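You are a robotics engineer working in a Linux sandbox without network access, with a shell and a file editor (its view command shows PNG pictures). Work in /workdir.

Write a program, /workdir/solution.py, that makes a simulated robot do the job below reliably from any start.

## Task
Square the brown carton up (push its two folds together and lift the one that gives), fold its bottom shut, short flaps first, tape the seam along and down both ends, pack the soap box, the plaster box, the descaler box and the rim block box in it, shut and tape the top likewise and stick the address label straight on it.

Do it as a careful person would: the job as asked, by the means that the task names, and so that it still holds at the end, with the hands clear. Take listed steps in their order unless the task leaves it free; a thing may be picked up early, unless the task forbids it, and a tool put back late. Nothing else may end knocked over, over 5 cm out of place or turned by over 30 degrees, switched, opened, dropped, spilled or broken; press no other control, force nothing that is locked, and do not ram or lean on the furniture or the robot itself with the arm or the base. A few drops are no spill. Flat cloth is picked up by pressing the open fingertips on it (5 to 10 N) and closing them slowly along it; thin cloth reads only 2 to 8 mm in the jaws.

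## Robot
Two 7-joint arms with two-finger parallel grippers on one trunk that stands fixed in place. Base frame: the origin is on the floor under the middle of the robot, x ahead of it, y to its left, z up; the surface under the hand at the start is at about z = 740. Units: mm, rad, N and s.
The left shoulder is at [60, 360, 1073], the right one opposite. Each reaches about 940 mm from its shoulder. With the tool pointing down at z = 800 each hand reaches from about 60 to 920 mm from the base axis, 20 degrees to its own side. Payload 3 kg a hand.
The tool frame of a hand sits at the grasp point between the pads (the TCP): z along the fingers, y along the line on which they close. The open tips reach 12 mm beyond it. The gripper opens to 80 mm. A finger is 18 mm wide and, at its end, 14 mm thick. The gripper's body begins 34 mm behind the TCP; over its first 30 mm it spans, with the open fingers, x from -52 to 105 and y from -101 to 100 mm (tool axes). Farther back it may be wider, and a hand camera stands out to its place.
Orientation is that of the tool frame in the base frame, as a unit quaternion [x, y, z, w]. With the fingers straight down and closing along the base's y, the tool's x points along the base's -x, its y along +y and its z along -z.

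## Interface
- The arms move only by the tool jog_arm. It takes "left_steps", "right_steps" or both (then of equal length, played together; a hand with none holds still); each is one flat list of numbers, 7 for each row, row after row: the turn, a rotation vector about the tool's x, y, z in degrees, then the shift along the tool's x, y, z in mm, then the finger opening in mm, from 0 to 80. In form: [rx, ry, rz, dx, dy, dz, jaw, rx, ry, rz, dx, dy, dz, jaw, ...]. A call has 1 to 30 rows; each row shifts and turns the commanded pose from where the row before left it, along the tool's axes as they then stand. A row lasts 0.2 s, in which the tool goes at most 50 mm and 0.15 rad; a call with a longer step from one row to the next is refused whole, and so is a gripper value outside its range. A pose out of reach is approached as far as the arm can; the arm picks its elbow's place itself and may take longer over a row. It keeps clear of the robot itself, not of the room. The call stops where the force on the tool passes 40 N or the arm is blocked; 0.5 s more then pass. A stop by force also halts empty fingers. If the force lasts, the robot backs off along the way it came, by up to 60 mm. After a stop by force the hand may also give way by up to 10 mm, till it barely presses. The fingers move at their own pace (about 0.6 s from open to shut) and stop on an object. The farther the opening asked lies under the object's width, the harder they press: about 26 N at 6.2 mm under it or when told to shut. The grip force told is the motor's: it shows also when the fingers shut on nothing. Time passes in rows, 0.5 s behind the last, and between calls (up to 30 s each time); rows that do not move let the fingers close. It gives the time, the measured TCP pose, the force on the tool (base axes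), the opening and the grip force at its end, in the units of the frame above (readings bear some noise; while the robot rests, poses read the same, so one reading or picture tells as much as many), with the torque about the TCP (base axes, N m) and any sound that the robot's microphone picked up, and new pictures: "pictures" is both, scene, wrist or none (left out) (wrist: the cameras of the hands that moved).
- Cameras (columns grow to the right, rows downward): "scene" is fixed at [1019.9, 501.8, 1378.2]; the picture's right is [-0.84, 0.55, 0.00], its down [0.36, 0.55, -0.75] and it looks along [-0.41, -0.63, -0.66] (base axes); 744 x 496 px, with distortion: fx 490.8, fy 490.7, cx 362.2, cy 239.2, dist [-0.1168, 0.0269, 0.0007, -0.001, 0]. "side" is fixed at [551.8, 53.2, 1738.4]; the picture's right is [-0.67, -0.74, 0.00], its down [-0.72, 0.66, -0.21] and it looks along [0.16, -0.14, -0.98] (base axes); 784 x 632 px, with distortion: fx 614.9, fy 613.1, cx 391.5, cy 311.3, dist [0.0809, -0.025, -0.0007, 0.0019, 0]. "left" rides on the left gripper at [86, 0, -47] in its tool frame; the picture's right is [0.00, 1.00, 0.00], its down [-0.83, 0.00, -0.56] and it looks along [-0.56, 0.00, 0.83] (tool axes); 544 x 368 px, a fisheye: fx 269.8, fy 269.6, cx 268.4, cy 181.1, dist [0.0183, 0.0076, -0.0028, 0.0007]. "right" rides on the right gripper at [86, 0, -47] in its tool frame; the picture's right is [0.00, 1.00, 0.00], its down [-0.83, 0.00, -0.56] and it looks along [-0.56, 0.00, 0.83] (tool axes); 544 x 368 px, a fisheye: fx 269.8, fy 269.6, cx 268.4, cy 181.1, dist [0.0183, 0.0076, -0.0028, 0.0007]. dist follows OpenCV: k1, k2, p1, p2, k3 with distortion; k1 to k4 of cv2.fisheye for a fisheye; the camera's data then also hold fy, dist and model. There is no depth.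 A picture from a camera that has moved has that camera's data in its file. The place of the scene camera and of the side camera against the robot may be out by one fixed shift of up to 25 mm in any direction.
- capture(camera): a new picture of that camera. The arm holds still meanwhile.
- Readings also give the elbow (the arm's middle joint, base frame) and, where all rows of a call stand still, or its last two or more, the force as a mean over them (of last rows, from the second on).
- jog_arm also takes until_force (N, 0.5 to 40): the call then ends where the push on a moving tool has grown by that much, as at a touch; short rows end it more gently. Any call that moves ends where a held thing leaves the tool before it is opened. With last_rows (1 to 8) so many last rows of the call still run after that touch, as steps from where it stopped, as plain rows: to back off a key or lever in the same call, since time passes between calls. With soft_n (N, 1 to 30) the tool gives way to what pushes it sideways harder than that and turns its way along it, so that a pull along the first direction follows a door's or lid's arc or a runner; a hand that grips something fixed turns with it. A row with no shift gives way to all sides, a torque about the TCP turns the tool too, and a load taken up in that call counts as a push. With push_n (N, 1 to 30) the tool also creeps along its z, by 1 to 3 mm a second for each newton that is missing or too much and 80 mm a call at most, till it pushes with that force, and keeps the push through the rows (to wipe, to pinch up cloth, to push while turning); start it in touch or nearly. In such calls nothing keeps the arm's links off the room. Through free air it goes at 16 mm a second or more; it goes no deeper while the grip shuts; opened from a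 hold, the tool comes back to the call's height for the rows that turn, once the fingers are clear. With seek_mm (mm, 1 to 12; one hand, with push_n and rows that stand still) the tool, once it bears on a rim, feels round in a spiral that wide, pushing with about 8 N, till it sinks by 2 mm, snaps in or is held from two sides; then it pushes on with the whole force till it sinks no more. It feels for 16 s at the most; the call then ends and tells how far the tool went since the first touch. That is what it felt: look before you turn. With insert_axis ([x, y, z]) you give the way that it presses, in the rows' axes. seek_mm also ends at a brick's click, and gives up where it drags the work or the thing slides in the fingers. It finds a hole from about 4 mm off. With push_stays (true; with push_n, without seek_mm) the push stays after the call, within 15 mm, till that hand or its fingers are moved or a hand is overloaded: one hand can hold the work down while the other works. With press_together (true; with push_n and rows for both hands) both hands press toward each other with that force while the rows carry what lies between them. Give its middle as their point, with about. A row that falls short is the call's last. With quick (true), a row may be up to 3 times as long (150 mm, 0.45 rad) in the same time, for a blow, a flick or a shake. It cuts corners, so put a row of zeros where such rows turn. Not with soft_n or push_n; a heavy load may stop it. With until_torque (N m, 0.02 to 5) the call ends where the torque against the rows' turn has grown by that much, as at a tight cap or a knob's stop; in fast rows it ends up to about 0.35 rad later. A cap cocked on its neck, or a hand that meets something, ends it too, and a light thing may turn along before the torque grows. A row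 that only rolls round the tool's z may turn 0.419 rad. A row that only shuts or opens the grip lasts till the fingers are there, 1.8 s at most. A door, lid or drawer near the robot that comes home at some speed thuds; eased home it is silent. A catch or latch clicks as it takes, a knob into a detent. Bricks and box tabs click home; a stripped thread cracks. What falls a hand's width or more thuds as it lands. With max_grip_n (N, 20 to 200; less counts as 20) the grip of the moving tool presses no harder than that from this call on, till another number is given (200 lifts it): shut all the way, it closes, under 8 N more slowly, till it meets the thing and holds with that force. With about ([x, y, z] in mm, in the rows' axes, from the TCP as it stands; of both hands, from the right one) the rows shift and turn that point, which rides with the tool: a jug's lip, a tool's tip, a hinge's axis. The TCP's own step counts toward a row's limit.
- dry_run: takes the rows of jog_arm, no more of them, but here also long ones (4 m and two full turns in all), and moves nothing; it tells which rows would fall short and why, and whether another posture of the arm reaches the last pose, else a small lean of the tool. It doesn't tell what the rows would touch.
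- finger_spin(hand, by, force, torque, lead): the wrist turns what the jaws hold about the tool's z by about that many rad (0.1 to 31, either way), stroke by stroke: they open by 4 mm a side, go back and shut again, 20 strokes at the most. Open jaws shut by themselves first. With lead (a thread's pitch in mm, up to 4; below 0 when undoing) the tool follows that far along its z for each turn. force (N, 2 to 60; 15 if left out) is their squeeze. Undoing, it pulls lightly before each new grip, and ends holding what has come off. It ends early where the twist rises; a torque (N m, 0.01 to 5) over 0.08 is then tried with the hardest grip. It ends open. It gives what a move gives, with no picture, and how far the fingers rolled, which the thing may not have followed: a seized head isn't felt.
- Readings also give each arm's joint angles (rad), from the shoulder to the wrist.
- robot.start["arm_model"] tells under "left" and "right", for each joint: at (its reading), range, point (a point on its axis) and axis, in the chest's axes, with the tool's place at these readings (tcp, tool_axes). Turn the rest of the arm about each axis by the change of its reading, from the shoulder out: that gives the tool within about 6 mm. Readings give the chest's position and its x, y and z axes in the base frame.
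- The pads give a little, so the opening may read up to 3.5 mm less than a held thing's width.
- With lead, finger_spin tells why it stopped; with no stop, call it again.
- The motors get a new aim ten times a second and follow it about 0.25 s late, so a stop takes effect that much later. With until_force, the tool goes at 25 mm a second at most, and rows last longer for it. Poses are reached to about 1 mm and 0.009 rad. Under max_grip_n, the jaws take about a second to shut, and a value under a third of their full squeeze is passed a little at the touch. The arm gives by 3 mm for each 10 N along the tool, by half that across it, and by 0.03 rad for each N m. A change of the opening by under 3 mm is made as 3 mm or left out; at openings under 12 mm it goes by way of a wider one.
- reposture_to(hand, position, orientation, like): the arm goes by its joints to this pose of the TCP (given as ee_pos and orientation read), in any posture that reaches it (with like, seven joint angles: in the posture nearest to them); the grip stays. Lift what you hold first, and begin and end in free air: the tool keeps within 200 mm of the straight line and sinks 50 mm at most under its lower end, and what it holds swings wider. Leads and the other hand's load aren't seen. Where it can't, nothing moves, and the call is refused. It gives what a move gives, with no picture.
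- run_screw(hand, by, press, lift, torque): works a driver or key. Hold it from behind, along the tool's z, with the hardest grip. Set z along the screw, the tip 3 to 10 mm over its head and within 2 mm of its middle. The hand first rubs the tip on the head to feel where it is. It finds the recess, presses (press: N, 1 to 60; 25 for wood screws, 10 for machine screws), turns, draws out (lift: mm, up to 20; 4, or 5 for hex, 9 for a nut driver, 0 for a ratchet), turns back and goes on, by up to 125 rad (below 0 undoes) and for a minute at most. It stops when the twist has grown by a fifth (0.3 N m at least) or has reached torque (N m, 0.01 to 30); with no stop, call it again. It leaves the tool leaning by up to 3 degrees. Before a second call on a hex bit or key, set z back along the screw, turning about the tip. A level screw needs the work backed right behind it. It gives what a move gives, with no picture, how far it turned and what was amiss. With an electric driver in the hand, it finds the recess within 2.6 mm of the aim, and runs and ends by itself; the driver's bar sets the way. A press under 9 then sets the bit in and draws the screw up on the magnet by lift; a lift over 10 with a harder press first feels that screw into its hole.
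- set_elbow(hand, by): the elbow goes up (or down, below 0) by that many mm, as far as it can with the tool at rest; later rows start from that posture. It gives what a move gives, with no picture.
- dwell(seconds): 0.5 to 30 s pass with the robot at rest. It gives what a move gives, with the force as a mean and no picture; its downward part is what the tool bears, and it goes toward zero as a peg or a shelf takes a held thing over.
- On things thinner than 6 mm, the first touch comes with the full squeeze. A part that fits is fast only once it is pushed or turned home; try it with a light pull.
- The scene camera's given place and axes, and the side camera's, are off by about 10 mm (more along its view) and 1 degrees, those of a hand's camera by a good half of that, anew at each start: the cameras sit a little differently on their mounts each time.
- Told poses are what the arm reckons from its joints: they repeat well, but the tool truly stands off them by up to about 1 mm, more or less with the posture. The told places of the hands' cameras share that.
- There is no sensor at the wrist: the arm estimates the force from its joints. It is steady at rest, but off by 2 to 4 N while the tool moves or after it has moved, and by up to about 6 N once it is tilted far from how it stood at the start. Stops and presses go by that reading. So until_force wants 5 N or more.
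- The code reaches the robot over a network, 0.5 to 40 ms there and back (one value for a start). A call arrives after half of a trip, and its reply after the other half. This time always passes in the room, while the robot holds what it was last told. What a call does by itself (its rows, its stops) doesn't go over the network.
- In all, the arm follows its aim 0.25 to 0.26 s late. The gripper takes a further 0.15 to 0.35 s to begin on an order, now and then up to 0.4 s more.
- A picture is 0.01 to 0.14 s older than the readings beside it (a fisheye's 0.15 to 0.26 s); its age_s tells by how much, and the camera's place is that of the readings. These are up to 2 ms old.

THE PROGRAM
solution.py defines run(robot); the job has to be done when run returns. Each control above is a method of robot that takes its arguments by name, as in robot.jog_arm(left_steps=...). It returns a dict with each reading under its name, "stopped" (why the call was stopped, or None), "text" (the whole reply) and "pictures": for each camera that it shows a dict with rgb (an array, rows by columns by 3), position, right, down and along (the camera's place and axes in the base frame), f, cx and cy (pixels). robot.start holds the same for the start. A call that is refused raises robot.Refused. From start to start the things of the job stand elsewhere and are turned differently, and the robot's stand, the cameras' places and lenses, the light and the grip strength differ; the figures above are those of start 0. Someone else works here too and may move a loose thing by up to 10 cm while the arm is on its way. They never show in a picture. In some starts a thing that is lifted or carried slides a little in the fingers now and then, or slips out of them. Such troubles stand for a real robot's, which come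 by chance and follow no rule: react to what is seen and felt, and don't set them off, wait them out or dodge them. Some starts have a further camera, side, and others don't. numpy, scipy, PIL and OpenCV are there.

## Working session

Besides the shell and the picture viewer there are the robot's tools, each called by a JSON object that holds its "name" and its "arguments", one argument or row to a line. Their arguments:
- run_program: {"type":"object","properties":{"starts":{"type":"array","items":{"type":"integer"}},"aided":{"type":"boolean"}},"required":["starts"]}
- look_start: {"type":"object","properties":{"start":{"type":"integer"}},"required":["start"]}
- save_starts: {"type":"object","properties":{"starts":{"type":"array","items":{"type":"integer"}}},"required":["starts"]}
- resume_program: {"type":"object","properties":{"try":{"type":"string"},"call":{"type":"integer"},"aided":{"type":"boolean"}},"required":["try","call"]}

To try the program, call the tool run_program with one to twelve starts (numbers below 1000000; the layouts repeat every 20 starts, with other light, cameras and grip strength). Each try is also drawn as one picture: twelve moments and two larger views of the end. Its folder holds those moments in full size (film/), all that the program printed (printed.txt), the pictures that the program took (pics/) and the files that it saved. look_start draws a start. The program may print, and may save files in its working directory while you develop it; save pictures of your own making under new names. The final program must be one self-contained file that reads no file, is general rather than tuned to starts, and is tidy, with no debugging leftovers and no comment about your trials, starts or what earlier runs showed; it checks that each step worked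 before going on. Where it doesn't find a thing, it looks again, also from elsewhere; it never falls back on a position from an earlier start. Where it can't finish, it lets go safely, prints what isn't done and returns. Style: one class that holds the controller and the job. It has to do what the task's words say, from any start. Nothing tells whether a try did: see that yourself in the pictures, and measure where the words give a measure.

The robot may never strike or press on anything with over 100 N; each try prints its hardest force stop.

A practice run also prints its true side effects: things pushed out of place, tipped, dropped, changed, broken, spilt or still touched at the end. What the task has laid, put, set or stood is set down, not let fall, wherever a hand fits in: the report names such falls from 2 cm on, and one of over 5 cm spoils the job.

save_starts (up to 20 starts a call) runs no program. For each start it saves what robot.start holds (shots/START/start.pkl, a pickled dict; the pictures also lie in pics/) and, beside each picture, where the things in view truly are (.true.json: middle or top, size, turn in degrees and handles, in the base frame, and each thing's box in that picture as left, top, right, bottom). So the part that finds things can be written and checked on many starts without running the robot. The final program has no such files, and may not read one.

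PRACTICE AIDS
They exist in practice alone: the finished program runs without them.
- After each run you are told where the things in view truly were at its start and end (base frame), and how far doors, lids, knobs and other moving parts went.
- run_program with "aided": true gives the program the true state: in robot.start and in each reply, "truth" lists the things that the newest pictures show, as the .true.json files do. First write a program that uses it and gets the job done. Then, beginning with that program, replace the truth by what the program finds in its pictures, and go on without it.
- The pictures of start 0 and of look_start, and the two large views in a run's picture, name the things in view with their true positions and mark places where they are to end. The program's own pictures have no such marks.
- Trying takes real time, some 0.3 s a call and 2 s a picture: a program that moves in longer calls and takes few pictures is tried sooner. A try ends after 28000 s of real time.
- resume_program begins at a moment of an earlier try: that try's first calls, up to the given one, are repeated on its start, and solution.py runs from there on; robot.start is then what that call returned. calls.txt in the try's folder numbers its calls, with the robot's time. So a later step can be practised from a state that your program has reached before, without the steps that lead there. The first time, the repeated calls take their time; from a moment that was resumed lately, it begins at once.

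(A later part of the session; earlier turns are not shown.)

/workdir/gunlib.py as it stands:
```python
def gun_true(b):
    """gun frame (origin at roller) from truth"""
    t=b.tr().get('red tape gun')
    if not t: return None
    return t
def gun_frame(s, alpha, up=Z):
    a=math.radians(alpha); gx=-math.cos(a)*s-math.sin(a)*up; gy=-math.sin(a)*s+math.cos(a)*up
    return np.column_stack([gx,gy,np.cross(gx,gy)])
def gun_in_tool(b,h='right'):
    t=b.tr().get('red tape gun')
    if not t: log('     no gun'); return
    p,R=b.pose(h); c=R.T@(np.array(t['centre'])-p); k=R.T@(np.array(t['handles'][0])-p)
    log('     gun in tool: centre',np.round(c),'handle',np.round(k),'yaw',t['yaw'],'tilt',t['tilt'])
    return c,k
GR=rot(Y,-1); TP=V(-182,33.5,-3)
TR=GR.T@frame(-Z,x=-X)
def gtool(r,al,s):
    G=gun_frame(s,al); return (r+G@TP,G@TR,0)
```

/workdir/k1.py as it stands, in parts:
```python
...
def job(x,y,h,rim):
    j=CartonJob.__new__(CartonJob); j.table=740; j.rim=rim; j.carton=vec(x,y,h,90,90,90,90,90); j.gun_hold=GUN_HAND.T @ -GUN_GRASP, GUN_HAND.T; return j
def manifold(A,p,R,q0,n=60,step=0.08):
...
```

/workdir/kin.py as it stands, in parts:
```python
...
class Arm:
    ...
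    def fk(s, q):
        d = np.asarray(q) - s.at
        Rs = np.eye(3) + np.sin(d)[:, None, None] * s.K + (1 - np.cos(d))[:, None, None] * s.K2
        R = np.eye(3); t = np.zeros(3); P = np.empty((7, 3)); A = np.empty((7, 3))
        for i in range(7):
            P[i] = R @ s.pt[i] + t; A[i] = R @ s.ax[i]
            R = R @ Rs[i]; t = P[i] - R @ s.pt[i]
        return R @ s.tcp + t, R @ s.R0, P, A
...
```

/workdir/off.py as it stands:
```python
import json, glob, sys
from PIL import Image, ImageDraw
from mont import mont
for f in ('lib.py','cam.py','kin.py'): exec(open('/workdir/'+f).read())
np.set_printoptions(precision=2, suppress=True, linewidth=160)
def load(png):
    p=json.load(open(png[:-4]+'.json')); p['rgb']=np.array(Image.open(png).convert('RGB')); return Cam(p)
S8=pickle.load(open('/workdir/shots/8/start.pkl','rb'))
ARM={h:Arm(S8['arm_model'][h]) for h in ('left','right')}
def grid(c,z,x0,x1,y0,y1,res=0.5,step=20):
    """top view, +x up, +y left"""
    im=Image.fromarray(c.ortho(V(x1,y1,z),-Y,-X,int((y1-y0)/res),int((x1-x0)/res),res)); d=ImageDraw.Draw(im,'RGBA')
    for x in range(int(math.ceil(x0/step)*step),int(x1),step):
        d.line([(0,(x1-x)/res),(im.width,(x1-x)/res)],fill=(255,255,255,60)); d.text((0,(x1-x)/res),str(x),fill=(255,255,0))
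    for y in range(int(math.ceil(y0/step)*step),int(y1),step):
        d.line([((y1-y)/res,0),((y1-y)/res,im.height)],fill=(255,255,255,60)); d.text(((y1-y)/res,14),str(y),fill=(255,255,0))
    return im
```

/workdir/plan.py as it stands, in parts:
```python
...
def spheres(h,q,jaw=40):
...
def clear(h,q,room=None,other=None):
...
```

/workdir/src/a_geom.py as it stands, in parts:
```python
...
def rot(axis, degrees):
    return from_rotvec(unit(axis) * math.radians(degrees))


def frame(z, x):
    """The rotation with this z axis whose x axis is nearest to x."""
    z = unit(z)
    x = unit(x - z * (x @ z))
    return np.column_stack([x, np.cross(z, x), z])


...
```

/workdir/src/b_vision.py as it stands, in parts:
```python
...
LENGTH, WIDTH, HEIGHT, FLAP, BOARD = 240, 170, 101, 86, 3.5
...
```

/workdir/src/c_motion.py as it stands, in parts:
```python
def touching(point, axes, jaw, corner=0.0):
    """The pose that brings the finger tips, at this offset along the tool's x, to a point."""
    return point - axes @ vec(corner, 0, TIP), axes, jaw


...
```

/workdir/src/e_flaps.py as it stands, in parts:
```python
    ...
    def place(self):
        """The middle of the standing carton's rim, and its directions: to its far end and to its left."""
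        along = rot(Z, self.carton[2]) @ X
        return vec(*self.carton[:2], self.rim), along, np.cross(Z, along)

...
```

View /workdir/v/a.png

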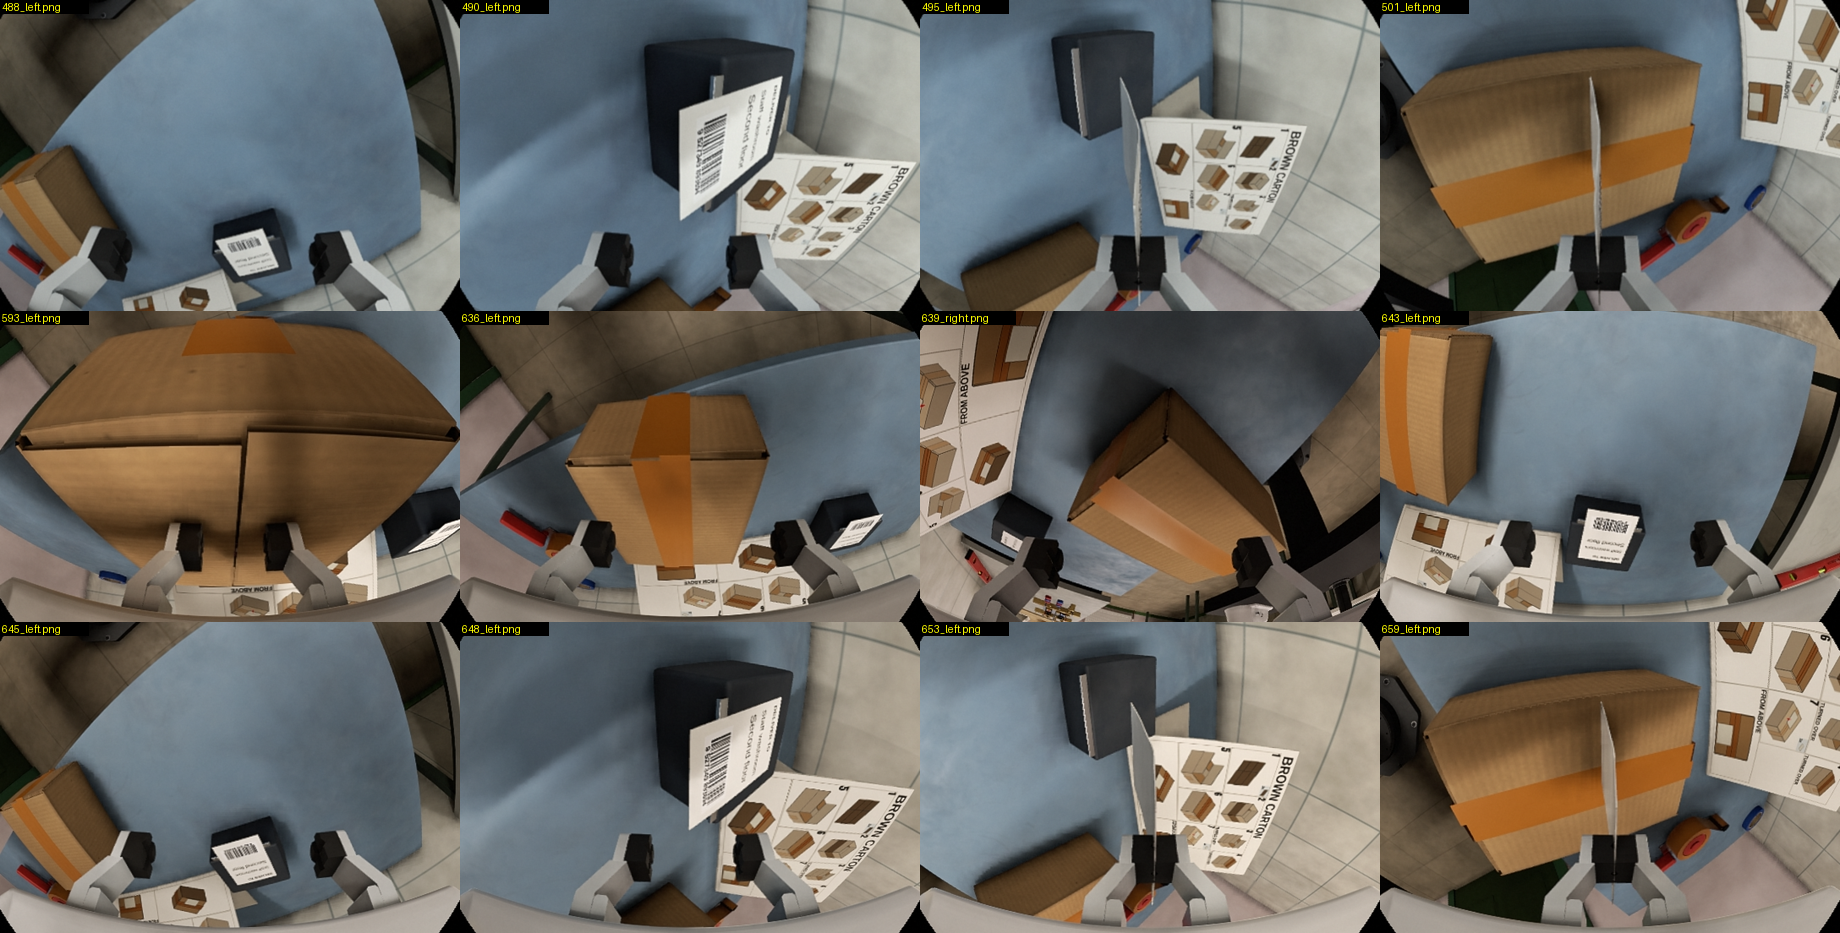

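```bash
cd /workdir; cat kin.py; sed -n 1,60p plan.py; cat x4.py | head -40
```

```text
SHOULDER = {'left': V(60, 360, 1073), 'right': V(60, -360, 1073)}
class Arm:
    def __init__(s, m, chest=V(0, 0, 1073)):
        s.at = np.array(m['at']); s.lo, s.hi = np.array(m['range']).T
        s.pt = np.array(m['point']) + chest; s.ax = np.array([unit(a) for a in m['axis']])
        s.tcp = np.array(m['tcp']) + chest
        u, _, vt = np.linalg.svd(np.array(m['tool_axes']).T); s.R0 = u @ vt
        s.K = np.array([np.cross(np.eye(3), a) for a in s.ax]); s.K2 = s.K @ s.K
    def fk(s, q):
        d = np.asarray(q) - s.at
        Rs = np.eye(3) + np.sin(d)[:, None, None] * s.K + (1 - np.cos(d))[:, None, None] * s.K2
        R = np.eye(3); t = np.zeros(3); P = np.empty((7, 3)); A = np.empty((7, 3))
        for i in range(7):
            P[i] = R @ s.pt[i] + t; A[i] = R @ s.ax[i]
            R = R @ Rs[i]; t = P[i] - R @ s.pt[i]
        return R @ s.tcp + t, R @ s.R0, P, A
    def ik(s, p, R, q, it=60, rest=None, gain=0.1, margin=0.03):
        q = np.array(q, float)
        for k in range(it):
            c, S, P, A = s.fk(q)
            e = np.r_[(p - c) / 300, cv2.Rodrigues(R @ S.T)[0].ravel()]
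            J = np.vstack([np.cross(A, c - P).T / 300, A.T])
            n = np.linalg.norm(e)
            if n < 1e-4 and (rest is None or k > 25): break
            if n > 0.3: e *= 0.3 / n
            Ji = J.T @ np.linalg.inv(J @ J.T + 1e-3 * np.eye(6))
            dq = Ji @ e
            if rest is not None and k <= 20:
                nv = np.linalg.svd(J)[2][-1]; dq += nv * (nv @ (gain * rest(q)))
            q = np.clip(q + dq, s.lo + margin, s.hi - margin)
        c, S, P, A = s.fk(q)
        return q, np.linalg.norm(p - c) + 300 * np.linalg.norm(cv2.Rodrigues(R @ S.T)[0])
    def margin(s, q): return float(np.min(np.minimum(q - s.lo, s.hi - q)))
from off import *
exec(open('/workdir/gunlib.py').read())
def spheres(h,q,jaw=40):
    p,R,P,A=ARM[h].fk(q); side=A[5]*(1 if h=='right' else -1); W=P[4]
    f=A[4]*np.sign(A[4]@(P[3]-W)); S=[]
    for t in (0,.33,.66): S.append((P[1]+t*(P[2]-P[1]),62,'upper'))
    for k in (-35,35): S.append((P[3]+k*A[3],60,'elbow'))
    for d in (384,320,250): S.append((W+f*d,58,'fore'))
    for d,o,r in ((190,45,40),(140,75,32),(90,85,32),(45,80,40),(0,65,52)): S.append((W+f*d+side*o,r,'strip'))
    S.append((W,55,'wrist'))
    for z in (-245,-205,-165,-135): S.append((p+R@V(0,0,z),48,'l7'))
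    S.append((p+R@V(42,0,-200)*0+(W+P[6]-R[:,2]*107)/2,50,'l6'))
    for y in (-75,-38,0,38,75):
        S.append((p+R@V(0,y,-58),24,'hand')); S.append((p+R@V(0,y,-78),28,'hand'))
    S.append((p+R@V(86,0,-50),19,'cam')); S.append((p+R@V(55,0,-85),12,'cam')); S.append((p+R@V(-38,0,-60),18,'box'))
    return S
def box(c,size,yaw=0): return (np.array(c,float),rot(Z,yaw),np.array(size)/2)
ROOM={'table':box((930,-200,720),(746,1400,40)),'boxes':box((710,110,757),(240,280,34)),'feeder':box((910,90,777),(200,200,76)),'card':box((1130,-250,900),(230,420,320))}
def clear(h,q,room=None,other=None):
    S=spheres(h,q); best=(999,'')
    for n,(c,R,hs) in (ROOM if room is None else room).items():
        for p,r,nm in S:
            d=np.abs(R.T@(p-c))-hs; d=np.linalg.norm(np.maximum(d,0))+min(d.max(),0)-r
            if d<best[0]: best=(round(float(d)),nm+'-'+n)
    if other is not None:
        for p2,r2,n2 in other:
            for p,r,nm in S:
                d=np.linalg.norm(p-p2)-r-r2
                if d<best[0]: best=(round(float(d)),nm+'-o'+n2)
    return best
def sols(h,p,R,n=40,seed=0):
    A=ARM[h]; rng=np.random.default_rng(seed); out=[]
    for i in range(n):
        q0=A.at if i==0 else np.clip(A.at+rng.normal(0,1,7)*V(.6,.5,.7,.4,1.3,.6,1.5),A.lo+.1,A.hi-.1)
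        q,e=A.ik(p,R,q0,50)
        if e<1 and q[3]>0.5 and all(np.abs(q-o).max()>0.3 for o in out): out.append(q)
    return sorted(out,key=lambda q:-A.margin(q))
def track(h,q,poses,step=25,turn=8):
    A=ARM[h]; Q=[]; worst=0; c,S=A.fk(q)[:2]
    for w in poses:
        p,R=w[:2]; rv=Rot.from_matrix(S.T@R).as_rotvec(); n=max(1,int(np.ceil(max(np.linalg.norm(p-c)/step,np.degrees(np.linalg.norm(rv))/turn))))
        for k in range(1,n+1):
            q,e=A.ik(c+(p-c)*k/n,S@Rot.from_rotvec(rv*k/n).as_matrix(),q,15); worst=max(worst,e)
        c,S=p,R; Q.append(q)
    return np.array(Q),worst
from k1 import *
import json,glob,time,sys
A=ARM['left']
def layout(s):
    T={}
    for x in glob.glob(f'/workdir/shots/{s}/pics/*.true.json')+glob.glob(f'/workdir/shots/{s}/*.true.json'):
        d=json.load(open(x)); d=d if isinstance(d,list) else d.get('things',d)
        for t in d: T[t['name']]=t
    return {n:np.r_[T[n]['centre'][:2],T[n]['yaw']+180,BOXES[n][1]] for n in BOXES}, np.r_[T['address label']['centre'][:2],T['address label']['yaw']+90]
def sim(boxes,label,verbose=True):
    j=job(638,-140,-19,842); j.lower_flaps=90; j.carton[4:]=(-3,0,-2,0); j.label=label; out=[]; worst=99
    j.note=lambda *a:None; j.move=lambda *a,**k:True
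    for name in BOXES:
        box=boxes.pop(name)
        for it in range(5):
            others=j.obstacles(boxes.values()); r=left_arm_room(j.over_box(box,0),others)
            if r>=2: out.append(f'{name[:4]} {r:.0f}'); break
            def stroke(hand,pose,shifts):
                i=[k for k,a in enumerate(LEANING) if a is pose[1]][0]; rm=min(left_arm_room(moved(pose,s),others) for s in [0,*shifts])
                Q,w=track('left',home('left'),[looking(690,210,1000,-35,-6),(vec(690,210,1000),rot(Z,-45)@DOWN),moved(pose,200*Z),pose,moved(pose,shifts[0]),moved(pose,shifts[0]+200*Z)])
                out.append(f'{name[:4]} {r:.0f} DRAG[{i}] room {rm:.0f} by {shifts[0][0]:.0f},{shifts[0][1]:.0f} err {w:.0f} m{min(A.margin(q) for q in Q):.1f} q4 {Q[:,3].min():.2f}'); box[:2]+=shifts[0][:2]
                nonlocal worst; worst=min(worst,rm)
            j.stroke=stroke
            try: j.drag_box(box,others)
            except RuntimeError as e: out.append(f'{name} {r:.0f} NO ROOM'); worst=-99; break
        j.carton[:3]+=(1.2,5,-.6)
    return worst,out
if __name__=='__main__':
  for s in range(9):
    t=time.time(); w,o=sim(*layout(s)); print(s,f'{time.time()-t:.1f}s',' | '.join(o))
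```

```bash
cd /workdir; tail -62 runs/108_start303/calls.txt | awk '{printf "%s:%s%s ", $1, $2, ($4=="jog_arm"?"":"R")}'; echo; ls runs/108_start303/pics/*.png | tail -24 | xargs -n1 basename | tr '\n' ' '; echo; cat $(ls runs/108_start303/pics/*.json | tail -1); cat runs/108_start303/printed.txt; ls runs/108_start303; grep -n -A22 "== 11 " runs/096_start203/log.txt | cut -c1-260
```

```text
442:973.4 443:974.5 444:975.8 445:982.4 446:983.1 447:983.8 448:987.0 449:988.9 450:990.4 451:992.4 452:994.7 453:997.4 454:998.1 455:999.0 456:1004.9 457:1007.0 458:1008.8 459:1011.1 460:1012.2 461:1012.9 462:1014.9 463:1022.9 464:1026.6 465:1029.5 466:1031.8 467:1035.1R 468:1037.0 469:1037.7 470:1043.5 471:1044.2 472:1048.9 473:1050.4 474:1052.1 475:1054.3 476:1055.6 477:1057.7 478:1061.4 479:1063.4 480:1064.1 481:1069.8 482:1073.1 483:1073.8 484:1077.3 485:1078.1 486:1079.8 487:1082.5 488:1083.6 489:1084.7 490:1085.4 491:1088.4 492:1090.1 493:1090.8 494:1091.7 495:1092.5 496:1093.6 497:1094.3 498:1095.1 499:1095.8 500:1096.5 501:1097.6 502:1098.4 503:1099.1 
446_left.png 448_left.png 458_left.png 460_left.png 465_left.png 472_right.png 480_left.png 480_right.png 484_left.png 486_left.png 495_left.png 497_left.png 502_left.png 510_right.png 517_left.png 517_right.png 525_left.png 525_right.png 537_left.png 537_right.png 540_left.png 540_right.png 542_left.png 542_right.png 
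{"position": [814.4, -291.6, 1011.0], "right": [-0.9261, 0.3128, -0.2108], "down": [0.1506, 0.8191, 0.5536], "along": [0.3458, 0.4809, -0.8057], "f": 269.8, "cx": 268.4, "cy": 181.1, "fy": 269.6, "dist": [0.0183, 0.0076, -0.0028, 0.0007], "model": "fisheye", "age_s": 0.246}Trouble: the tape does not cover the seam and both ends
Trouble: the tape does not cover the seam and both ends
Trouble: a pose was out of reach
Trouble: a pose was out of reach
Trouble: a pose was out of reach
Not done: fold the short top flaps, fold the long top flaps, tape the top, put the tape gun back, peel the label, stick the label on
calls.txt
film
film.png
pics
printed.txt
solution.py
449:== 11 fold the short top flaps
450-[335] 726s fold_short_flaps:894 |l 682,8,1012 F1,2,-0 w80 q0.1,0.6,0.3,1.5,0.6,1.1,-1.0 |r 680,-372,1013 F1,1,1 w80 q-0.4,0.3,0.2,2.0,0.8,1.0,-0.3 TR fB90 kB90 fT1 kT1 lT0 rT1 kW92 lW88 rW88 fw=706,-99,792/-19/90 c=680.0,-182.0
451-[336] 727s fold_short_flaps:896 |l 682,8,1011 F1,2,0 w80 q0.1,0.6,0.3,1.5,0.6,1.1,-1.0 |r 680,-372,1012 F1,0,1 w80 q-0.4,0.3,0.2,2.0,0.8,1.0,-0.3 TR fB90 kB90 fT1 kT1 lT0 rT1 kW92 lW88 rW88 fw=706,-99,792/-19/90 c=680.0,-182.0
452-  FIT101 locate:835 brown 679.7,-181.0,-19.0,91.5,-0.3,-0.9,0.7,-0.3 q0.84 from 681,-182,-19,92,-0,-0,1,1 TR fB90 kB90 fT1 kT1 lT0 rT1 kW92 lW88 rW88 fw=706,-99,792/-19/90 c=680.0,-182.0
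453-[337] 731s fold_short_flaps:898 |l 485,-142,963 F0,1,-0 w80 q0.7,0.4,0.2,1.9,-0.3,0.7,-0.8 |r 856,-215,964 F1,1,-1 w66 q0.1,0.9,0.1,1.0,-0.3,1.0,-0.9 TR fB90 kB90 lB90 rB90 fT1 kT1 lT0 rT1 kW92 lW88 rW88 fw=706,-99,792/-19/90 c=680.0,-182.0
454-[338] 732s fold_short_flaps:900 |l 486,-142,963 F-0,0,-1 w80 q0.7,0.4,0.2,1.9,-0.3,0.7,-0.8 |r 856,-214,964 F0,0,-0 w66 q0.1,0.9,0.1,1.0,-0.3,1.0,-0.9 TR lB90 rB90 fT1 kT1 lT0 rT1 kW92 lW88 rW88 fw=706,-99,792/-19/90 c=680.0,-182.0
455-  FIT102 locate:835 brown 679.9,-182.4,-18.1,91.1,-2.1,1.5,0.0,0.9 q0.87 from 680,-181,-19,91,-0,-1,1,-0 TR lB90 rB90 fT1 kT1 lT0 rT1 kW92 lW88 rW88 fw=706,-99,792/-19/90 c=680.0,-182.0
456-[339] 734s fold_short_flaps:901 |l 486,-146,893 F-0,1,-1 w80 q0.7,0.5,0.2,1.9,-0.3,0.6,-0.8 |r 858,-212,916 F2,2,4 w66 q0.1,0.9,0.1,1.1,-0.3,1.0,-0.9 TR lB90 rB90 fT1 kT1 lT0 rT4 kW92 lW88 rW88 fw=706,-99,792/-19/90 c=680.0,-182.0
457-[340] 739s fold_short_flaps:902 |l 543,-165,817 F0,1,4 w80 q0.7,0.8,0.1,1.7,-0.4,0.5,-0.8 |r 806,-196,838 F-2,3,7 w66 q0.1,0.9,0.2,1.4,-0.4,0.7,-0.8 TR kB90 lB90 rB90 fT1 kT1 lT132 rT133 kW92 lW88 rW88 fw=702,-98,792/-18/90 c=677.5,-181.5
458-[341] 742s fold_short_flaps:904 |l 496,-149,965 F2,2,-1 w80 q0.7,0.4,0.2,1.9,-0.3,0.7,-0.8 |r 844,-209,963 F-1,2,-1 w66 q0.0,0.8,0.3,1.1,-0.4,1.0,-0.9 TR kB90 lB90 rB90 fT1 kT1 lT68 rT68 kW92 lW88 rW88 fw=702,-99,792/-18/90 c=677.0,-182.0
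459-[342] 743s fold_short_flaps:907 |l 496,-150,965 F2,2,-1 w80 q0.7,0.4,0.2,1.9,-0.3,0.7,-0.8 |r 844,-209,963 F-1,2,-1 w66 q0.0,0.8,0.3,1.1,-0.4,1.0,-0.9 TR lB90 rB90 fT1 kT1 lT68 rT68 kW92 lW88 rW88 fw=702,-99,792/-18/90 c=677.0,-182.0
460-  FIT103 locate:835 brown 677.0,-182.0,-18.1,91.5,-1.2,68.2,0.4,66.1 q0.92 from 680,-182,-18,91,-2,62,0,62 TR lB90 rB90 fT1 kT1 lT68 rT68 kW92 lW88 rW88 fw=702,-99,792/-18/90 c=677.0,-182.0
461-== done; resume step 12 at call 342
462-== 12 fold the long top flaps
463-[343] 746s fold_long_flaps:940 |l 621,48,967 F0,1,2 w80 q-0.1,0.5,0.4,1.8,1.0,1.1,-2.2 TR fB90 lB90 rB90 fT1 kT1 lT68 rT68 kW92 lW88 rW88 fw=702,-99,792/-18/90 c=677.0,-182.0
464-[344] 752s fold_long_flaps:942 |r 680,-176,1026 F1,0,0 w80 q0.0,0.2,0.2,2.0,0.6,0.8,1.7 TR fB90 kB90 rB90 fT1 kT1 lT68 rT68 kW92 lW88 rW88 fw=702,-99,792/-18/90 c=677.0,-182.0
465-[345] 753s fold_long_flaps:944 |l 620,47,967 F-2,2,0 w80 q-0.1,0.5,0.4,1.8,0.9,1.1,-2.2 |r 680,-176,1026 F1,-0,0 w80 q0.0,0.2,0.2,2.0,0.6,0.8,1.7 TR fB90 kB90 fT1 kT1 lT68 rT68 kW92 lW88 rW88 fw=702,-99,792/-18/90 c=677.0,-182.0
466-  FIT104 locate:835 brown 676.9,-179.6,-18.4,92.1,-0.8,67.7,2.0,71.8 q0.87 from 677,-182,-18,92,-1,68,0,66 TR fB90 kB90 fT1 kT1 lT68 rT68 kW92 lW88 rW88 fw=702,-99,792/-18/90 c=677.0,-182.0
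467-[346] 755s fold_long_flaps:945 |r 676,-182,927 F0,2,1 w80 q0.0,0.4,0.2,2.0,0.7,0.6,1.5 TR fB90 kB90 fT1 kT1 lT68 rT68 kW92 lW88 rW88 fw=702,-99,792/-18/90 c=677.0,-182.0
468-[347] 758s fold_long_flaps:947 |r 677,-182,853 F0,1,12 w69 q0.0,0.5,0.2,2.0,0.8,0.5,1.4 TR fB90 kB90 lB90 fT1 kT0 lT92 rT92 kW92 lW88 rW88 fw=704,-99,792/-18/90 c=679.0,-182.0
469-[348] 759s fold_long_flaps:949 |l 621,48,967 F-0,1,1 w80 q-0.1,0.5,0.4,1.8,0.9,1.1,-2.2 |r 677,-182,853 F0,2,12 w69 q0.0,0.5,0.2,2.0,0.8,0.5,1.4 TR fB90 kB90 lB90 fT1 kT0 lT92 rT92 kW92 lW88 fw=704,-99,792/-18/90 c=679.0,-182.0
470-  FIT105 locate:835 brown 679.2,-179.0,-19.6,93.1,3.2,91.0,0.6,91.0 q0.84 from 677,-180,-18,92,-1,91,2,91 TR fB90 kB90 lB90 fT1 kT0 lT92 rT92 kW92 lW88 fw=704,-99,792/-18/90 c=679.0,-182.0
471-[349] 761s fold_long_flaps:950 |l 601,3,980 F0,1,1 w80 q-0.2,0.6,0.5,1.8,1.2,1.3,-2.3 TR fB90 kB90 lB90 fT1 kT0 lT92 rT92 kW92 lW88 fw=704,-99,792/-18/90 c=679.0,-182.0
```

```bash
cd /workdir; cat > peek.py <<'EOF'
def run(robot):
    print(' | '.join(l for l in robot.start['text'].split('\n') if not l.startswith(('chest','truth')) and 'torque' not in l and 'finger_force' not in l)[:1500])
EOF
cp peek.py solution.py
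```

```text
(no output)
```

{"name": "resume_program", "arguments": {
  "try": "108_start303",
  "call": 487
}}

```text
start 303: the program ran to its end; ended at 1083 s after 0 calls; force stops 0; side effects: supplies left top is still touched; supplies right top is still touched; picture: runs/109_start303/film.png
truly, at the start (base frame, mm): brown carton middle [738.0, -201.0, 742.0], turned -91.0 degrees; soap box middle [785.0, 3.0, 755.0], turned -68.0 degrees; brown carton inside top [693.0, -201.0, 828.0], turned -91.0 degrees; plaster box middle [767.0, 138.0, 753.0], turned -103.0 degrees; descaler box middle [666.0, 27.0, 757.0], turned -90.0 degrees; rim block box middle [640.0, 200.0, 756.0], turned -115.0 degrees; address label middle [895.0, 99.0, 815.0], turned -88.0 degrees; brown carton front bottom flap middle [644.0, -200.0, 742.0], turned to 0.0 degrees (shut 90.0, open 0.0); brown carton left bottom flap middle [648.0, -165.0, 749.0], turned to 0.0 degrees (shut 90.0, open 0.0); brown carton back bottom flap middle [641.0, -370.0, 752.0], turned to 0.0 degrees (shut 90.0, open 0.0); brown carton right bottom flap middle [644.0, -405.0, 745.0], turned to -0.0 degrees (shut 90.0, open 0.0); brown carton left wall middle [738.0, -166.0, 749.0], turned to 2.0 degrees (shut 90.0, open 0.0); brown carton back wall middle [734.0, -371.0, 752.0], turned to 178.0 degrees (shut 90.0, open 0.0); brown carton right wall middle [734.0, -407.0, 745.0], turned to 2.0 degrees (shut 90.0, open 0.0); brown carton left top flap middle [828.0, -168.0, 749.0], turned to 0.0 degrees (shut 90.0, open 0.0); brown carton front top flap middle [831.0, -203.0, 742.0], turned to 0.0 degrees (shut 90.0, open 0.0)
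truly, at the end (base frame, mm): brown carton middle [703.0, -98.0, 792.0], turned -19.0 degrees; soap box middle [671.0, -205.0, 819.0], turned -109.0 degrees; brown carton inside top [675.0, -180.0, 748.0], turned -19.0 degrees; plaster box middle [670.0, -206.0, 791.0], turned -108.0 degrees; descaler box middle [669.0, -206.0, 761.0], turned -108.0 degrees; rim block box middle [746.0, -234.0, 763.0], turned -109.0 degrees; address label middle [895.0, 99.0, 815.0], turned -88.0 degrees; brown carton right top flap middle [760.0, -210.0, 864.0], turned to 54.5 degrees (shut 90.0, open 0.0); brown carton left top flap middle [592.0, -151.0, 870.0], turned to 45.1 degrees (shut 90.0, open 0.0); brown carton left wall middle [563.0, -143.0, 792.0], turned to 87.8 degrees (shut 90.0, open 0.0); brown carton right wall middle [794.0, -220.0, 792.0], turned to 87.8 degrees (shut 90.0, open 0.0); brown carton front top flap middle [703.0, -97.0, 886.0], turned to -1.4 degrees (shut 90.0, open 0.0); brown carton left bottom flap middle [604.0, -155.0, 745.0], turned to 89.8 degrees (shut 90.0, open 0.0); brown carton right bottom flap middle [752.0, -208.0, 745.0], turned to 89.8 degrees (shut 90.0, open 0.0); brown carton back top flap middle [654.0, -264.0, 886.0], turned to 0.9 degrees (shut 90.0, open 0.0); brown carton back wall middle [653.0, -265.0, 792.0], turned to 92.2 degrees (shut 90.0, open 0.0)
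truly, parts that move: brown carton front bottom flap turns from 90 (shut) to 0 (open) degrees: 0 at the start, -1.5 to 90.3 on the way, 90.1 at the end; brown carton left bottom flap turns from 90 (shut) to 0 (open) degrees: 0 at the start, 0 to 122.7 on the way, 89.8 at the end; brown carton back bottom flap turns from 90 (shut) to 0 (open) degrees: 0 at the start, -1.2 to 90.3 on the way, 90.1 at the end; brown carton right bottom flap turns from 90 (shut) to 0 (open) degrees: -0 at the start, -0 to 141.4 on the way, 89.8 at the end; brown carton left wall turns from 90 (shut) to 0 (open) degrees: 2 at the start, 2 to 126.3 on the way, 87.8 at the end; brown carton back wall turns from 90 (shut) to 0 (open) degrees: 178 at the start, 53.7 to 178 on the way, 92.2 at the end; brown carton right wall turns from 90 (shut) to 0 (open) degrees: 2 at the start, 2 to 126.3 on the way, 87.8 at the end; brown carton left top flap turns from 90 (shut) to 0 (open) degrees: 0 at the start, 0 to 45.1 on the way, 45.1 at the end
clock: 1082.5 | left_ee_pos: [534.2, -162.0, 875.2] | left_orientation: [0.806, 0.582, 0.061, 0.09] | left_ft_force: [-1.6, 4.1, 7.2] | left_gripper_width: 79.8 | left_joint angles: [0.7, 0.641, 0.161, 1.728, -0.346, 0.611, -0.803] | left_elbow: [246.2, 186.0, 1278.0] | left hand out of reach, approached as far as the arm can: row 11 (row 11: the arm would meet the other arm; short by 6.0 mm and 0.0 rad) | right_ee_pos: [804.6, -199.3, 889.6] | right_orientation: [-0.581, 0.807, -0.085, 0.062] | right_ft_force: [1.7, -4.7, 4.7] | right_gripper_width: 65.4 | right_joint angles: [0.197, 0.78, 0.04, 1.428, -0.195, 0.761, -0.894] | right_elbow: [335.0, -302.1, 1239.0] | left joints allow a turn about the tool's z of: [0.175, 0.0] | right joints allow a turn about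 the tool's z of: [0.0, -2.967]
```

```bash
cd /workdir; grep -h "out of reach" runs/09[1-6]_*/log.txt runs/08[0-9]_*/log.txt | sed -E 's/^\[[0-9]+\] [0-9]+s //; s/ TR .*//; s/F[-0-9,]+ w[0-9]+ //g; s/approached as far as the arm can: //' | cut -c1-260 | sort | head -30; cat k1.py | head -30
```

```text
  NOTE TROUBLE a pose was out of reach
  NOTE TROUBLE a pose was out of reach
  NOTE TROUBLE a pose was out of reach
  NOTE TROUBLE a pose was out of reach
  NOTE TROUBLE a pose was out of reach
  NOTE TROUBLE a pose was out of reach
  NOTE TROUBLE a pose was out of reach
  NOTE TROUBLE a pose was out of reach
  NOTE TROUBLE a pose was out of reach
  NOTE TROUBLE a pose was out of reach
  NOTE TROUBLE a pose was out of reach
  NOTE TROUBLE a pose was out of reach
  NOTE TROUBLE a pose was out of reach
drop_box:1653 |l 719,200,877 q0.1,1.3,0.3,0.4,-0.1,2.0,-1.2 ! left hand out of reach, row 6 (row 6: the arm is stretched; short by 6.0 mm and 0.122 rad)
drop_box:1654 |l 649,271,858 q-0.0,1.4,0.3,0.5,-0.0,2.3,-1.3 ! left hand out of reach, row 9 (row 9: the arm is stretched; short by 4.0 mm and 0.087 rad)
drop_gun:1595 |r 740,-606,836 q-0.8,1.5,0.8,0.6,0.2,1.7,-0.6 ! right hand out of reach, row 10 (row 10: the arm is stretched; short by 3.0 mm and 0.07 rad)
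fold_short_flaps:902 |l 556,-166,946 q0.4,0.6,0.6,1.6,-0.6,0.8,-0.7 |r 815,-187,962 q-0.2,0.8,0.6,1.3,-0.6,1.0,-0.7 ! left hand out of reach, row 13 (row 13: the arm would meet the other arm; short by 3.0 mm and 0.0 rad)
fold_short_flaps:906 |l 559,-162,942 q0.4,0.7,0.6,1.6,-0.6,0.8,-0.7 |r 813,-188,955 q-0.1,0.8,0.5,1.3,-0.6,1.0,-0.7 ! left hand out of reach, row 14 (row 14: the arm would meet the other arm; short by 5.0 mm and 0.0 rad)
peel_label:1461 |l 771,71,990 q0.6,1.2,-0.3,0.5,-0.2,1.7,-0.0 ! left hand out of reach, row 5 (row 5: the arm is stretched; short by 29.0 mm and 0.07 rad)
return_gun:1112 |r 875,-310,1071 q-0.4,1.2,0.8,0.5,0.5,1.4,1.5 ! right hand out of reach, row 1 (row 1: the arm is stretched; short by 10.0 mm and 0.087 rad)
return_gun:1112 |r 877,-309,1070 q-0.3,1.2,0.6,0.5,0.6,1.5,1.5 ! right hand out of reach, row 1 (row 1: the arm is stretched; short by 4.0 mm and 0.035 rad)
return_gun:1112 |r 881,-305,1071 q-0.3,1.3,0.6,0.5,0.7,1.5,1.5 ! right hand out of reach, row 2 (row 2: the arm is stretched; short by 8.0 mm and 0.07 rad)
return_gun:1112 |r 888,-298,1073 q-0.3,1.3,0.6,0.4,0.7,1.4,1.6 ! right hand out of reach, row 3 (row 3: the arm is stretched; short by 5.0 mm and 0.035 rad)
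roll:999 |r 406,-20,984 q1.9,-0.5,-1.3,2.8,2.9,0.9,-1.3 ! right hand out of reach, row 1 (row 1: joint 5 at its end (1 is at the shoulder); short by 14.0 mm and 0.035 rad)
roll:999 |r 408,-15,982 q2.0,-0.4,-1.4,2.7,2.9,0.9,-1.3 ! right hand out of reach, row 1 (row 1: joint 5 at its end (1 is at the shoulder); short by 13.0 mm and 0.035 rad)
roll:999 |r 408,-20,989 q1.8,-0.4,-1.2,2.8,2.9,0.9,-1.2 ! right hand out of reach, row 1 (row 1: joint 5 at its end (1 is at the shoulder); short by 10.0 mm and 0.017 rad)
roll:999 |r 410,-16,989 q1.9,-0.4,-1.3,2.7,2.9,0.9,-1.3 ! right hand out of reach, row 11 (row 11: joint 5 at its end (1 is at the shoulder); short by 9.0 mm and 0.017 rad)
roll:999 |r 410,-21,998 q1.6,-0.3,-1.0,2.8,2.9,0.9,-1.1 ! right hand out of reach, row 10 (row 10: joint 5 at its end (1 is at the shoulder); short by 10.0 mm and 0.017 rad)
roll:999 |r 416,-12,990 q1.9,-0.3,-1.2,2.7,2.9,0.9,-1.2 ! right hand out of reach, row 1 (row 1: joint 5 at its end (1 is at the shoulder); short by 12.0 mm and 0.035 rad)
roll:999 |r 416,-19,1000 q0.1,-0.2,0.7,2.8,2.9,0.9,-0.7 ! right hand out of reach, row 8 (row 8: joint 5 at its end (1 is at the shoulder); short by 3.0 mm and 0.017 rad)
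import pickle, numpy as np, cv2, math
src=''.join(open(f'/workdir/src/{f}.py').read() for f in ('a_geom','b_vision','c_motion','d_square','e_flaps','f_tape','g_pack','h_label','z_run'))
exec(src); V=vec; exec(open('/workdir/kin.py').read())
np.set_printoptions(precision=2, suppress=True, linewidth=160)
S8=pickle.load(open('/workdir/shots/8/start.pkl','rb')); ARM={h:Arm(S8['arm_model'][h]) for h in HANDS}
def job(x,y,h,rim):
    j=CartonJob.__new__(CartonJob); j.table=740; j.rim=rim; j.carton=vec(x,y,h,90,90,90,90,90); j.gun_hold=GUN_HAND.T @ -GUN_GRASP, GUN_HAND.T; return j
def manifold(A,p,R,q0,n=60,step=0.08):
    q,e=A.ik(p,R,q0,100,margin=-0.6); out=[q]
    for sgn in (1,-1):
        q=out[0] if sgn==1 else first; first=q.copy(); last=None
        for k in range(n):
            c,S,P,Ax=A.fk(q); J=np.vstack([np.cross(Ax,c-P).T/300,Ax.T]); nv=np.linalg.svd(J)[2][-1]
            if last is None: nv*=sgn*np.sign(nv[0])
            elif nv@last<0: nv=-nv
            last=nv; q,e=A.ik(p,R,q+step*nv,10,margin=-0.6)
            if e>1: break
            out.append(q) if sgn==1 else out.insert(0,q)
    return np.array(out)
def track(h,q,poses,step=25,turn=8):
    A=ARM[h]; q=np.array(q,float); Q=[]; worst=0; c,S=A.fk(q)[:2]
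    for w in poses:
        p,R=w[:2]; rv=to_rotvec(S.T@R); n=max(1,int(np.ceil(max(norm(p-c)/step,np.degrees(norm(rv))/turn))))
        for k in range(1,n+1):
            q,e=A.ik(c+(p-c)*k/n,S@from_rotvec(rv*k/n),q,15); worst=max(worst,e)
        c,S=p,R; Q.append(q)
    return np.array(Q),worst
def home(h): return ARM[h].ik(HOME[h]+740*Z,DOWN,POSTURE[h],100)[0]
```

```bash
cd /workdir; cat > k2.py <<'EOF'
from k1 import *
exec(open('/workdir/plan.py').read().split('def sols')[0].split('\n',2)[2])
def between_arms(ql,qr): return clear('left',ql,{},spheres('right',qr))
if __name__=='__main__':
    L,R_=ARM['left'],ARM['right']
    ql=V(0.7,0.641,0.161,1.728,-0.346,0.611,-0.803); qr=V(0.197,0.78,0.04,1.428,-0.195,0.761,-0.894)
    print(between_arms(ql,qr), L.fk(ql)[0], L.fk(ql)[2][3:], R_.fk(qr)[2][3:])
    def pose(j,end, inward, up, side=0):
        centre, along, left = j.place()
        lean, jaw = rot(left, -12), 80 if end < 0 else 66
        point = centre + end * (LENGTH / 2 - inward) * along + (up - 4) * Z + end * (jaw / 2 + 14) * lean @ along
        return touching(point, rot(along,-side)@lean @ frame(-Z, -end * left), jaw, 26)
    for rim,c in ((842,(675,-180,-18)),(926,(691,-177,-20))):
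        j=job(*c,rim)
        for inward,up in ((38,27.5),(46,3.5),(39,-26)):
          for side in (0,):
            ML=manifold(L,*pose(j,-1,inward,up,side)[:2],ql,14); MR=manifold(R_,*pose(j,1,inward,up)[:2],qr,14)
            print(rim,inward,up,side)
            for a in ML[2::4]:
                print('  L q1 %.2f q3 %.2f:'%(a[0],a[2]),' '.join('%.1f/%.1f:%d%s'%(b[0],b[2],*(lambda r:(r[0],r[1][:2]+r[1].split('-')[1][1:3]))(between_arms(a,b))) for b in MR[2::4]))
EOF
python3 k2.py
```

```text
(0, 'l7-ostrip') [ 534.09 -162.6   875.06] [[ 245.96  186.13 1277.6 ]
 [ 452.44  -70.09 1063.22]
 [ 452.44  -70.09 1063.22]
 [ 513.7  -155.3   972.68]] [[ 334.69 -301.81 1239.7 ]
 [ 682.49 -217.38 1077.77]
 [ 682.49 -217.38 1077.77]
 [ 784.94 -193.29  987.62]]
842 38 27.5 0
  L q1 0.25 q3 0.70: -0.2/0.6:24l7st -0.1/0.4:14l7st 0.1/0.2:4l7st 0.2/0.0:-3l7st 0.4/-0.1:-5l7st 0.5/-0.3:-7l7st 0.6/-0.5:-14l7st
  L q1 0.39 q3 0.52: -0.2/0.6:24l7st -0.1/0.4:14l7st 0.1/0.2:4l7st 0.2/0.0:-3l7st 0.4/-0.1:-5l7st 0.5/-0.3:-7l7st 0.6/-0.5:-14l7st
  L q1 0.54 q3 0.34: -0.2/0.6:24l7st -0.1/0.4:14l7st 0.1/0.2:4l7st 0.2/0.0:-3l7st 0.4/-0.1:-5l7st 0.5/-0.3:-7l7st 0.6/-0.5:-14l7st
  L q1 0.70 q3 0.16: -0.2/0.6:24l7st -0.1/0.4:14l7st 0.1/0.2:4l7st 0.2/0.0:-3l7st 0.4/-0.1:-5l7st 0.5/-0.3:-7l7st 0.6/-0.5:-14l7st
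  L q1 0.86 q3 -0.02: -0.2/0.6:24l7st -0.1/0.4:14l7st 0.1/0.2:4l7st 0.2/0.0:-3l7st 0.4/-0.1:-5l7st 0.5/-0.3:-7l7st 0.6/-0.5:-14l7st
  L q1 1.02 q3 -0.20: -0.2/0.6:24l7st -0.1/0.4:14l7st 0.1/0.2:4l7st 0.2/0.0:-3l7st 0.4/-0.1:-5l7st 0.5/-0.3:-7l7st 0.6/-0.5:-14l7st
  L q1 1.17 q3 -0.37: -0.2/0.6:24l7st -0.1/0.4:14l7st 0.1/0.2:4l7st 0.2/0.0:-3l7st 0.4/-0.1:-5l7st 0.5/-0.3:-7l7st 0.6/-0.5:-14l7st
842 46 3.5 0
  L q1 0.27 q3 0.68: -0.2/0.6:13l7st -0.1/0.4:5l7st 0.1/0.2:-2l7st 0.2/0.0:-8l7st 0.4/-0.1:-10l7st 0.5/-0.3:-6l7st 0.6/-0.5:-8l7st
  L q1 0.41 q3 0.50: -0.2/0.6:13l7st -0.1/0.4:5l7st 0.1/0.2:-2l7st 0.2/0.0:-8l7st 0.4/-0.1:-10l7st 0.5/-0.3:-6l7st 0.6/-0.5:-8l7st
  L q1 0.55 q3 0.32: -0.2/0.6:13l7st -0.1/0.4:5l7st 0.1/0.2:-2l7st 0.2/0.0:-8l7st 0.4/-0.1:-10l7st 0.5/-0.3:-6l7st 0.6/-0.5:-8l7st
  L q1 0.71 q3 0.15: -0.2/0.6:13l7st -0.1/0.4:5l7st 0.1/0.2:-2l7st 0.2/0.0:-8l7st 0.4/-0.1:-10l7st 0.5/-0.3:-6l7st 0.6/-0.5:-8l7st
  L q1 0.86 q3 -0.02: -0.2/0.6:13l7st -0.1/0.4:5l7st 0.1/0.2:-2l7st 0.2/0.0:-8l7st 0.4/-0.1:-10l7st 0.5/-0.3:-6l7st 0.6/-0.5:-8l7st
  L q1 1.01 q3 -0.19: -0.2/0.6:13l7st -0.1/0.4:5l7st 0.1/0.2:-2l7st 0.2/0.0:-8l7st 0.4/-0.1:-10l7st 0.5/-0.3:-6l7st 0.6/-0.5:-8l7st
  L q1 1.15 q3 -0.35: -0.2/0.6:13l7st -0.1/0.4:5l7st 0.1/0.2:-2l7st 0.2/0.0:-8l7st 0.4/-0.1:-10l7st 0.5/-0.3:-6l7st 0.6/-0.5:-8l7st
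842 39 -26 0
  L q1 0.29 q3 0.65: -0.2/0.6:27l7st -0.1/0.4:20l7st 0.1/0.2:11l7st 0.2/0.0:5l7st 0.3/-0.1:4l7st 0.5/-0.3:6l7st 0.6/-0.5:0l7st
  L q1 0.43 q3 0.47: -0.2/0.6:27l7st -0.1/0.4:20l7st 0.1/0.2:11l7st 0.2/0.0:5l7st 0.3/-0.1:4l7st 0.5/-0.3:6l7st 0.6/-0.5:0l7st
  L q1 0.57 q3 0.30: -0.2/0.6:27l7st -0.1/0.4:20l7st 0.1/0.2:11l7st 0.2/0.0:5l7st 0.3/-0.1:4l7st 0.5/-0.3:6l7st 0.6/-0.5:0l7st
  L q1 0.72 q3 0.13: -0.2/0.6:27l7st -0.1/0.4:20l7st 0.1/0.2:11l7st 0.2/0.0:5l7st 0.3/-0.1:4l7st 0.5/-0.3:6l7st 0.6/-0.5:0l7st
  L q1 0.87 q3 -0.03: -0.2/0.6:27l7st -0.1/0.4:20l7st 0.1/0.2:11l7st 0.2/0.0:5l7st 0.3/-0.1:4l7st 0.5/-0.3:6l7st 0.6/-0.5:0l7st
  L q1 1.01 q3 -0.18: -0.2/0.6:27l7st -0.1/0.4:20l7st 0.1/0.2:11l7st 0.2/0.0:5l7st 0.3/-0.1:4l7st 0.5/-0.3:6l7st 0.6/-0.5:0l7st
  L q1 1.15 q3 -0.33: -0.2/0.6:27l7st -0.1/0.4:20l7st 0.1/0.2:11l7st 0.2/0.0:5l7st 0.3/-0.1:4l7st 0.5/-0.3:6l7st 0.6/-0.5:0l7st
926 38 27.5 0
  L q1 0.17 q3 0.80: -0.2/0.7:16l7st -0.1/0.5:4l7st 0.1/0.3:-10l7st 0.2/0.0:-20l7st 0.4/-0.2:-26l7st 0.5/-0.4:-34l7st 0.6/-0.6:-47l7st
  L q1 0.31 q3 0.61: -0.2/0.7:16l7st -0.1/0.5:4l7st 0.1/0.3:-10l7st 0.2/0.0:-20l7st 0.4/-0.2:-26l7st 0.5/-0.4:-34l7st 0.6/-0.6:-47l7st
  L q1 0.47 q3 0.41: -0.2/0.7:16l7st -0.1/0.5:4l7st 0.1/0.3:-10l7st 0.2/0.0:-20l7st 0.4/-0.2:-26l7st 0.5/-0.4:-34l7st 0.6/-0.6:-47l7st
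  L q1 0.64 q3 0.21: -0.2/0.7:16l7st -0.1/0.5:4l7st 0.1/0.3:-10l7st 0.2/0.0:-20l7st 0.4/-0.2:-26l7st 0.5/-0.4:-34l7st 0.6/-0.6:-47l7st
  L q1 0.82 q3 0.00: -0.2/0.7:16l7st -0.1/0.5:4l7st 0.1/0.3:-10l7st 0.2/0.0:-20l7st 0.4/-0.2:-26l7st 0.5/-0.4:-34l7st 0.6/-0.6:-47l7st
  L q1 0.99 q3 -0.20: -0.2/0.7:16l7st -0.1/0.5:4l7st 0.1/0.3:-10l7st 0.2/0.0:-20l7st 0.4/-0.2:-26l7st 0.5/-0.4:-34l7st 0.6/-0.6:-47l7st
  L q1 1.16 q3 -0.39: -0.2/0.7:16l7st -0.1/0.5:4l7st 0.1/0.3:-10l7st 0.2/0.0:-20l7st 0.4/-0.2:-26l7st 0.5/-0.4:-34l7st 0.6/-0.6:-47l7st
926 46 3.5 0
  L q1 0.19 q3 0.78: -0.2/0.7:7l7st -0.1/0.5:-2l7st 0.1/0.2:-16l7st 0.2/0.0:-27l7st 0.4/-0.2:-33l7st 0.5/-0.4:-32l7st 0.6/-0.6:-39l7st
  L q1 0.33 q3 0.59: -0.2/0.7:7l7st -0.1/0.5:-2l7st 0.1/0.2:-16l7st 0.2/0.0:-27l7st 0.4/-0.2:-33l7st 0.5/-0.4:-32l7st 0.6/-0.6:-39l7st
  L q1 0.48 q3 0.39: -0.2/0.7:7l7st -0.1/0.5:-2l7st 0.1/0.2:-16l7st 0.2/0.0:-27l7st 0.4/-0.2:-33l7st 0.5/-0.4:-32l7st 0.6/-0.6:-39l7st
  L q1 0.65 q3 0.20: -0.2/0.7:7l7st -0.1/0.5:-2l7st 0.1/0.2:-16l7st 0.2/0.0:-27l7st 0.4/-0.2:-33l7st 0.5/-0.4:-32l7st 0.6/-0.6:-39l7st
  L q1 0.82 q3 -0.00: -0.2/0.7:7l7st -0.1/0.5:-2l7st 0.1/0.2:-16l7st 0.2/0.0:-27l7st 0.4/-0.2:-33l7st 0.5/-0.4:-32l7st 0.6/-0.6:-39l7st
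  L q1 0.98 q3 -0.20: -0.2/0.7:7l7st -0.1/0.5:-2l7st 0.1/0.2:-16l7st 0.2/0.0:-27l7st 0.4/-0.2:-33l7st 0.5/-0.4:-32l7st 0.6/-0.6:-39l7st
  L q1 1.15 q3 -0.39: -0.2/0.7:7l7st -0.1/0.5:-2l7st 0.1/0.2:-16l7st 0.2/0.0:-27l7st 0.4/-0.2:-33l7st 0.5/-0.4:-32l7st 0.6/-0.6:-39l7st
926 39 -26 0
  L q1 0.20 q3 0.75: -0.2/0.6:21l7st -0.1/0.4:10l7st 0.1/0.2:-3l7st 0.2/0.0:-13l7st 0.4/-0.2:-18l7st 0.5/-0.4:-20l7st 0.6/-0.5:-31l7st
  L q1 0.34 q3 0.56: -0.2/0.6:21l7st -0.1/0.4:10l7st 0.1/0.2:-3l7st 0.2/0.0:-13l7st 0.4/-0.2:-18l7st 0.5/-0.4:-20l7st 0.6/-0.5:-31l7st
  L q1 0.50 q3 0.37: -0.2/0.6:21l7st -0.1/0.4:10l7st 0.1/0.2:-3l7st 0.2/0.0:-13l7st 0.4/-0.2:-18l7st 0.5/-0.4:-20l7st 0.6/-0.5:-31l7st
  L q1 0.66 q3 0.18: -0.2/0.6:21l7st -0.1/0.4:10l7st 0.1/0.2:-3l7st 0.2/0.0:-13l7st 0.4/-0.2:-18l7st 0.5/-0.4:-20l7st 0.6/-0.5:-31l7st
  L q1 0.82 q3 -0.00: -0.2/0.6:21l7st -0.1/0.4:10l7st 0.1/0.2:-3l7st 0.2/0.0:-13l7st 0.4/-0.2:-18l7st 0.5/-0.4:-20l7st 0.6/-0.5:-31l7st
  L q1 0.99 q3 -0.19: -0.2/0.6:21l7st -0.1/0.4:10l7st 0.1/0.2:-3l7st 0.2/0.0:-13l7st 0.4/-0.2:-18l7st 0.5/-0.4:-20l7st 0.6/-0.5:-31l7st
  L q1 1.15 q3 -0.37: -0.2/0.6:21l7st -0.1/0.4:10l7st 0.1/0.2:-3l7st 0.2/0.0:-13l7st 0.4/-0.2:-18l7st 0.5/-0.4:-20l7st 0.6/-0.5:-31l7st
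```

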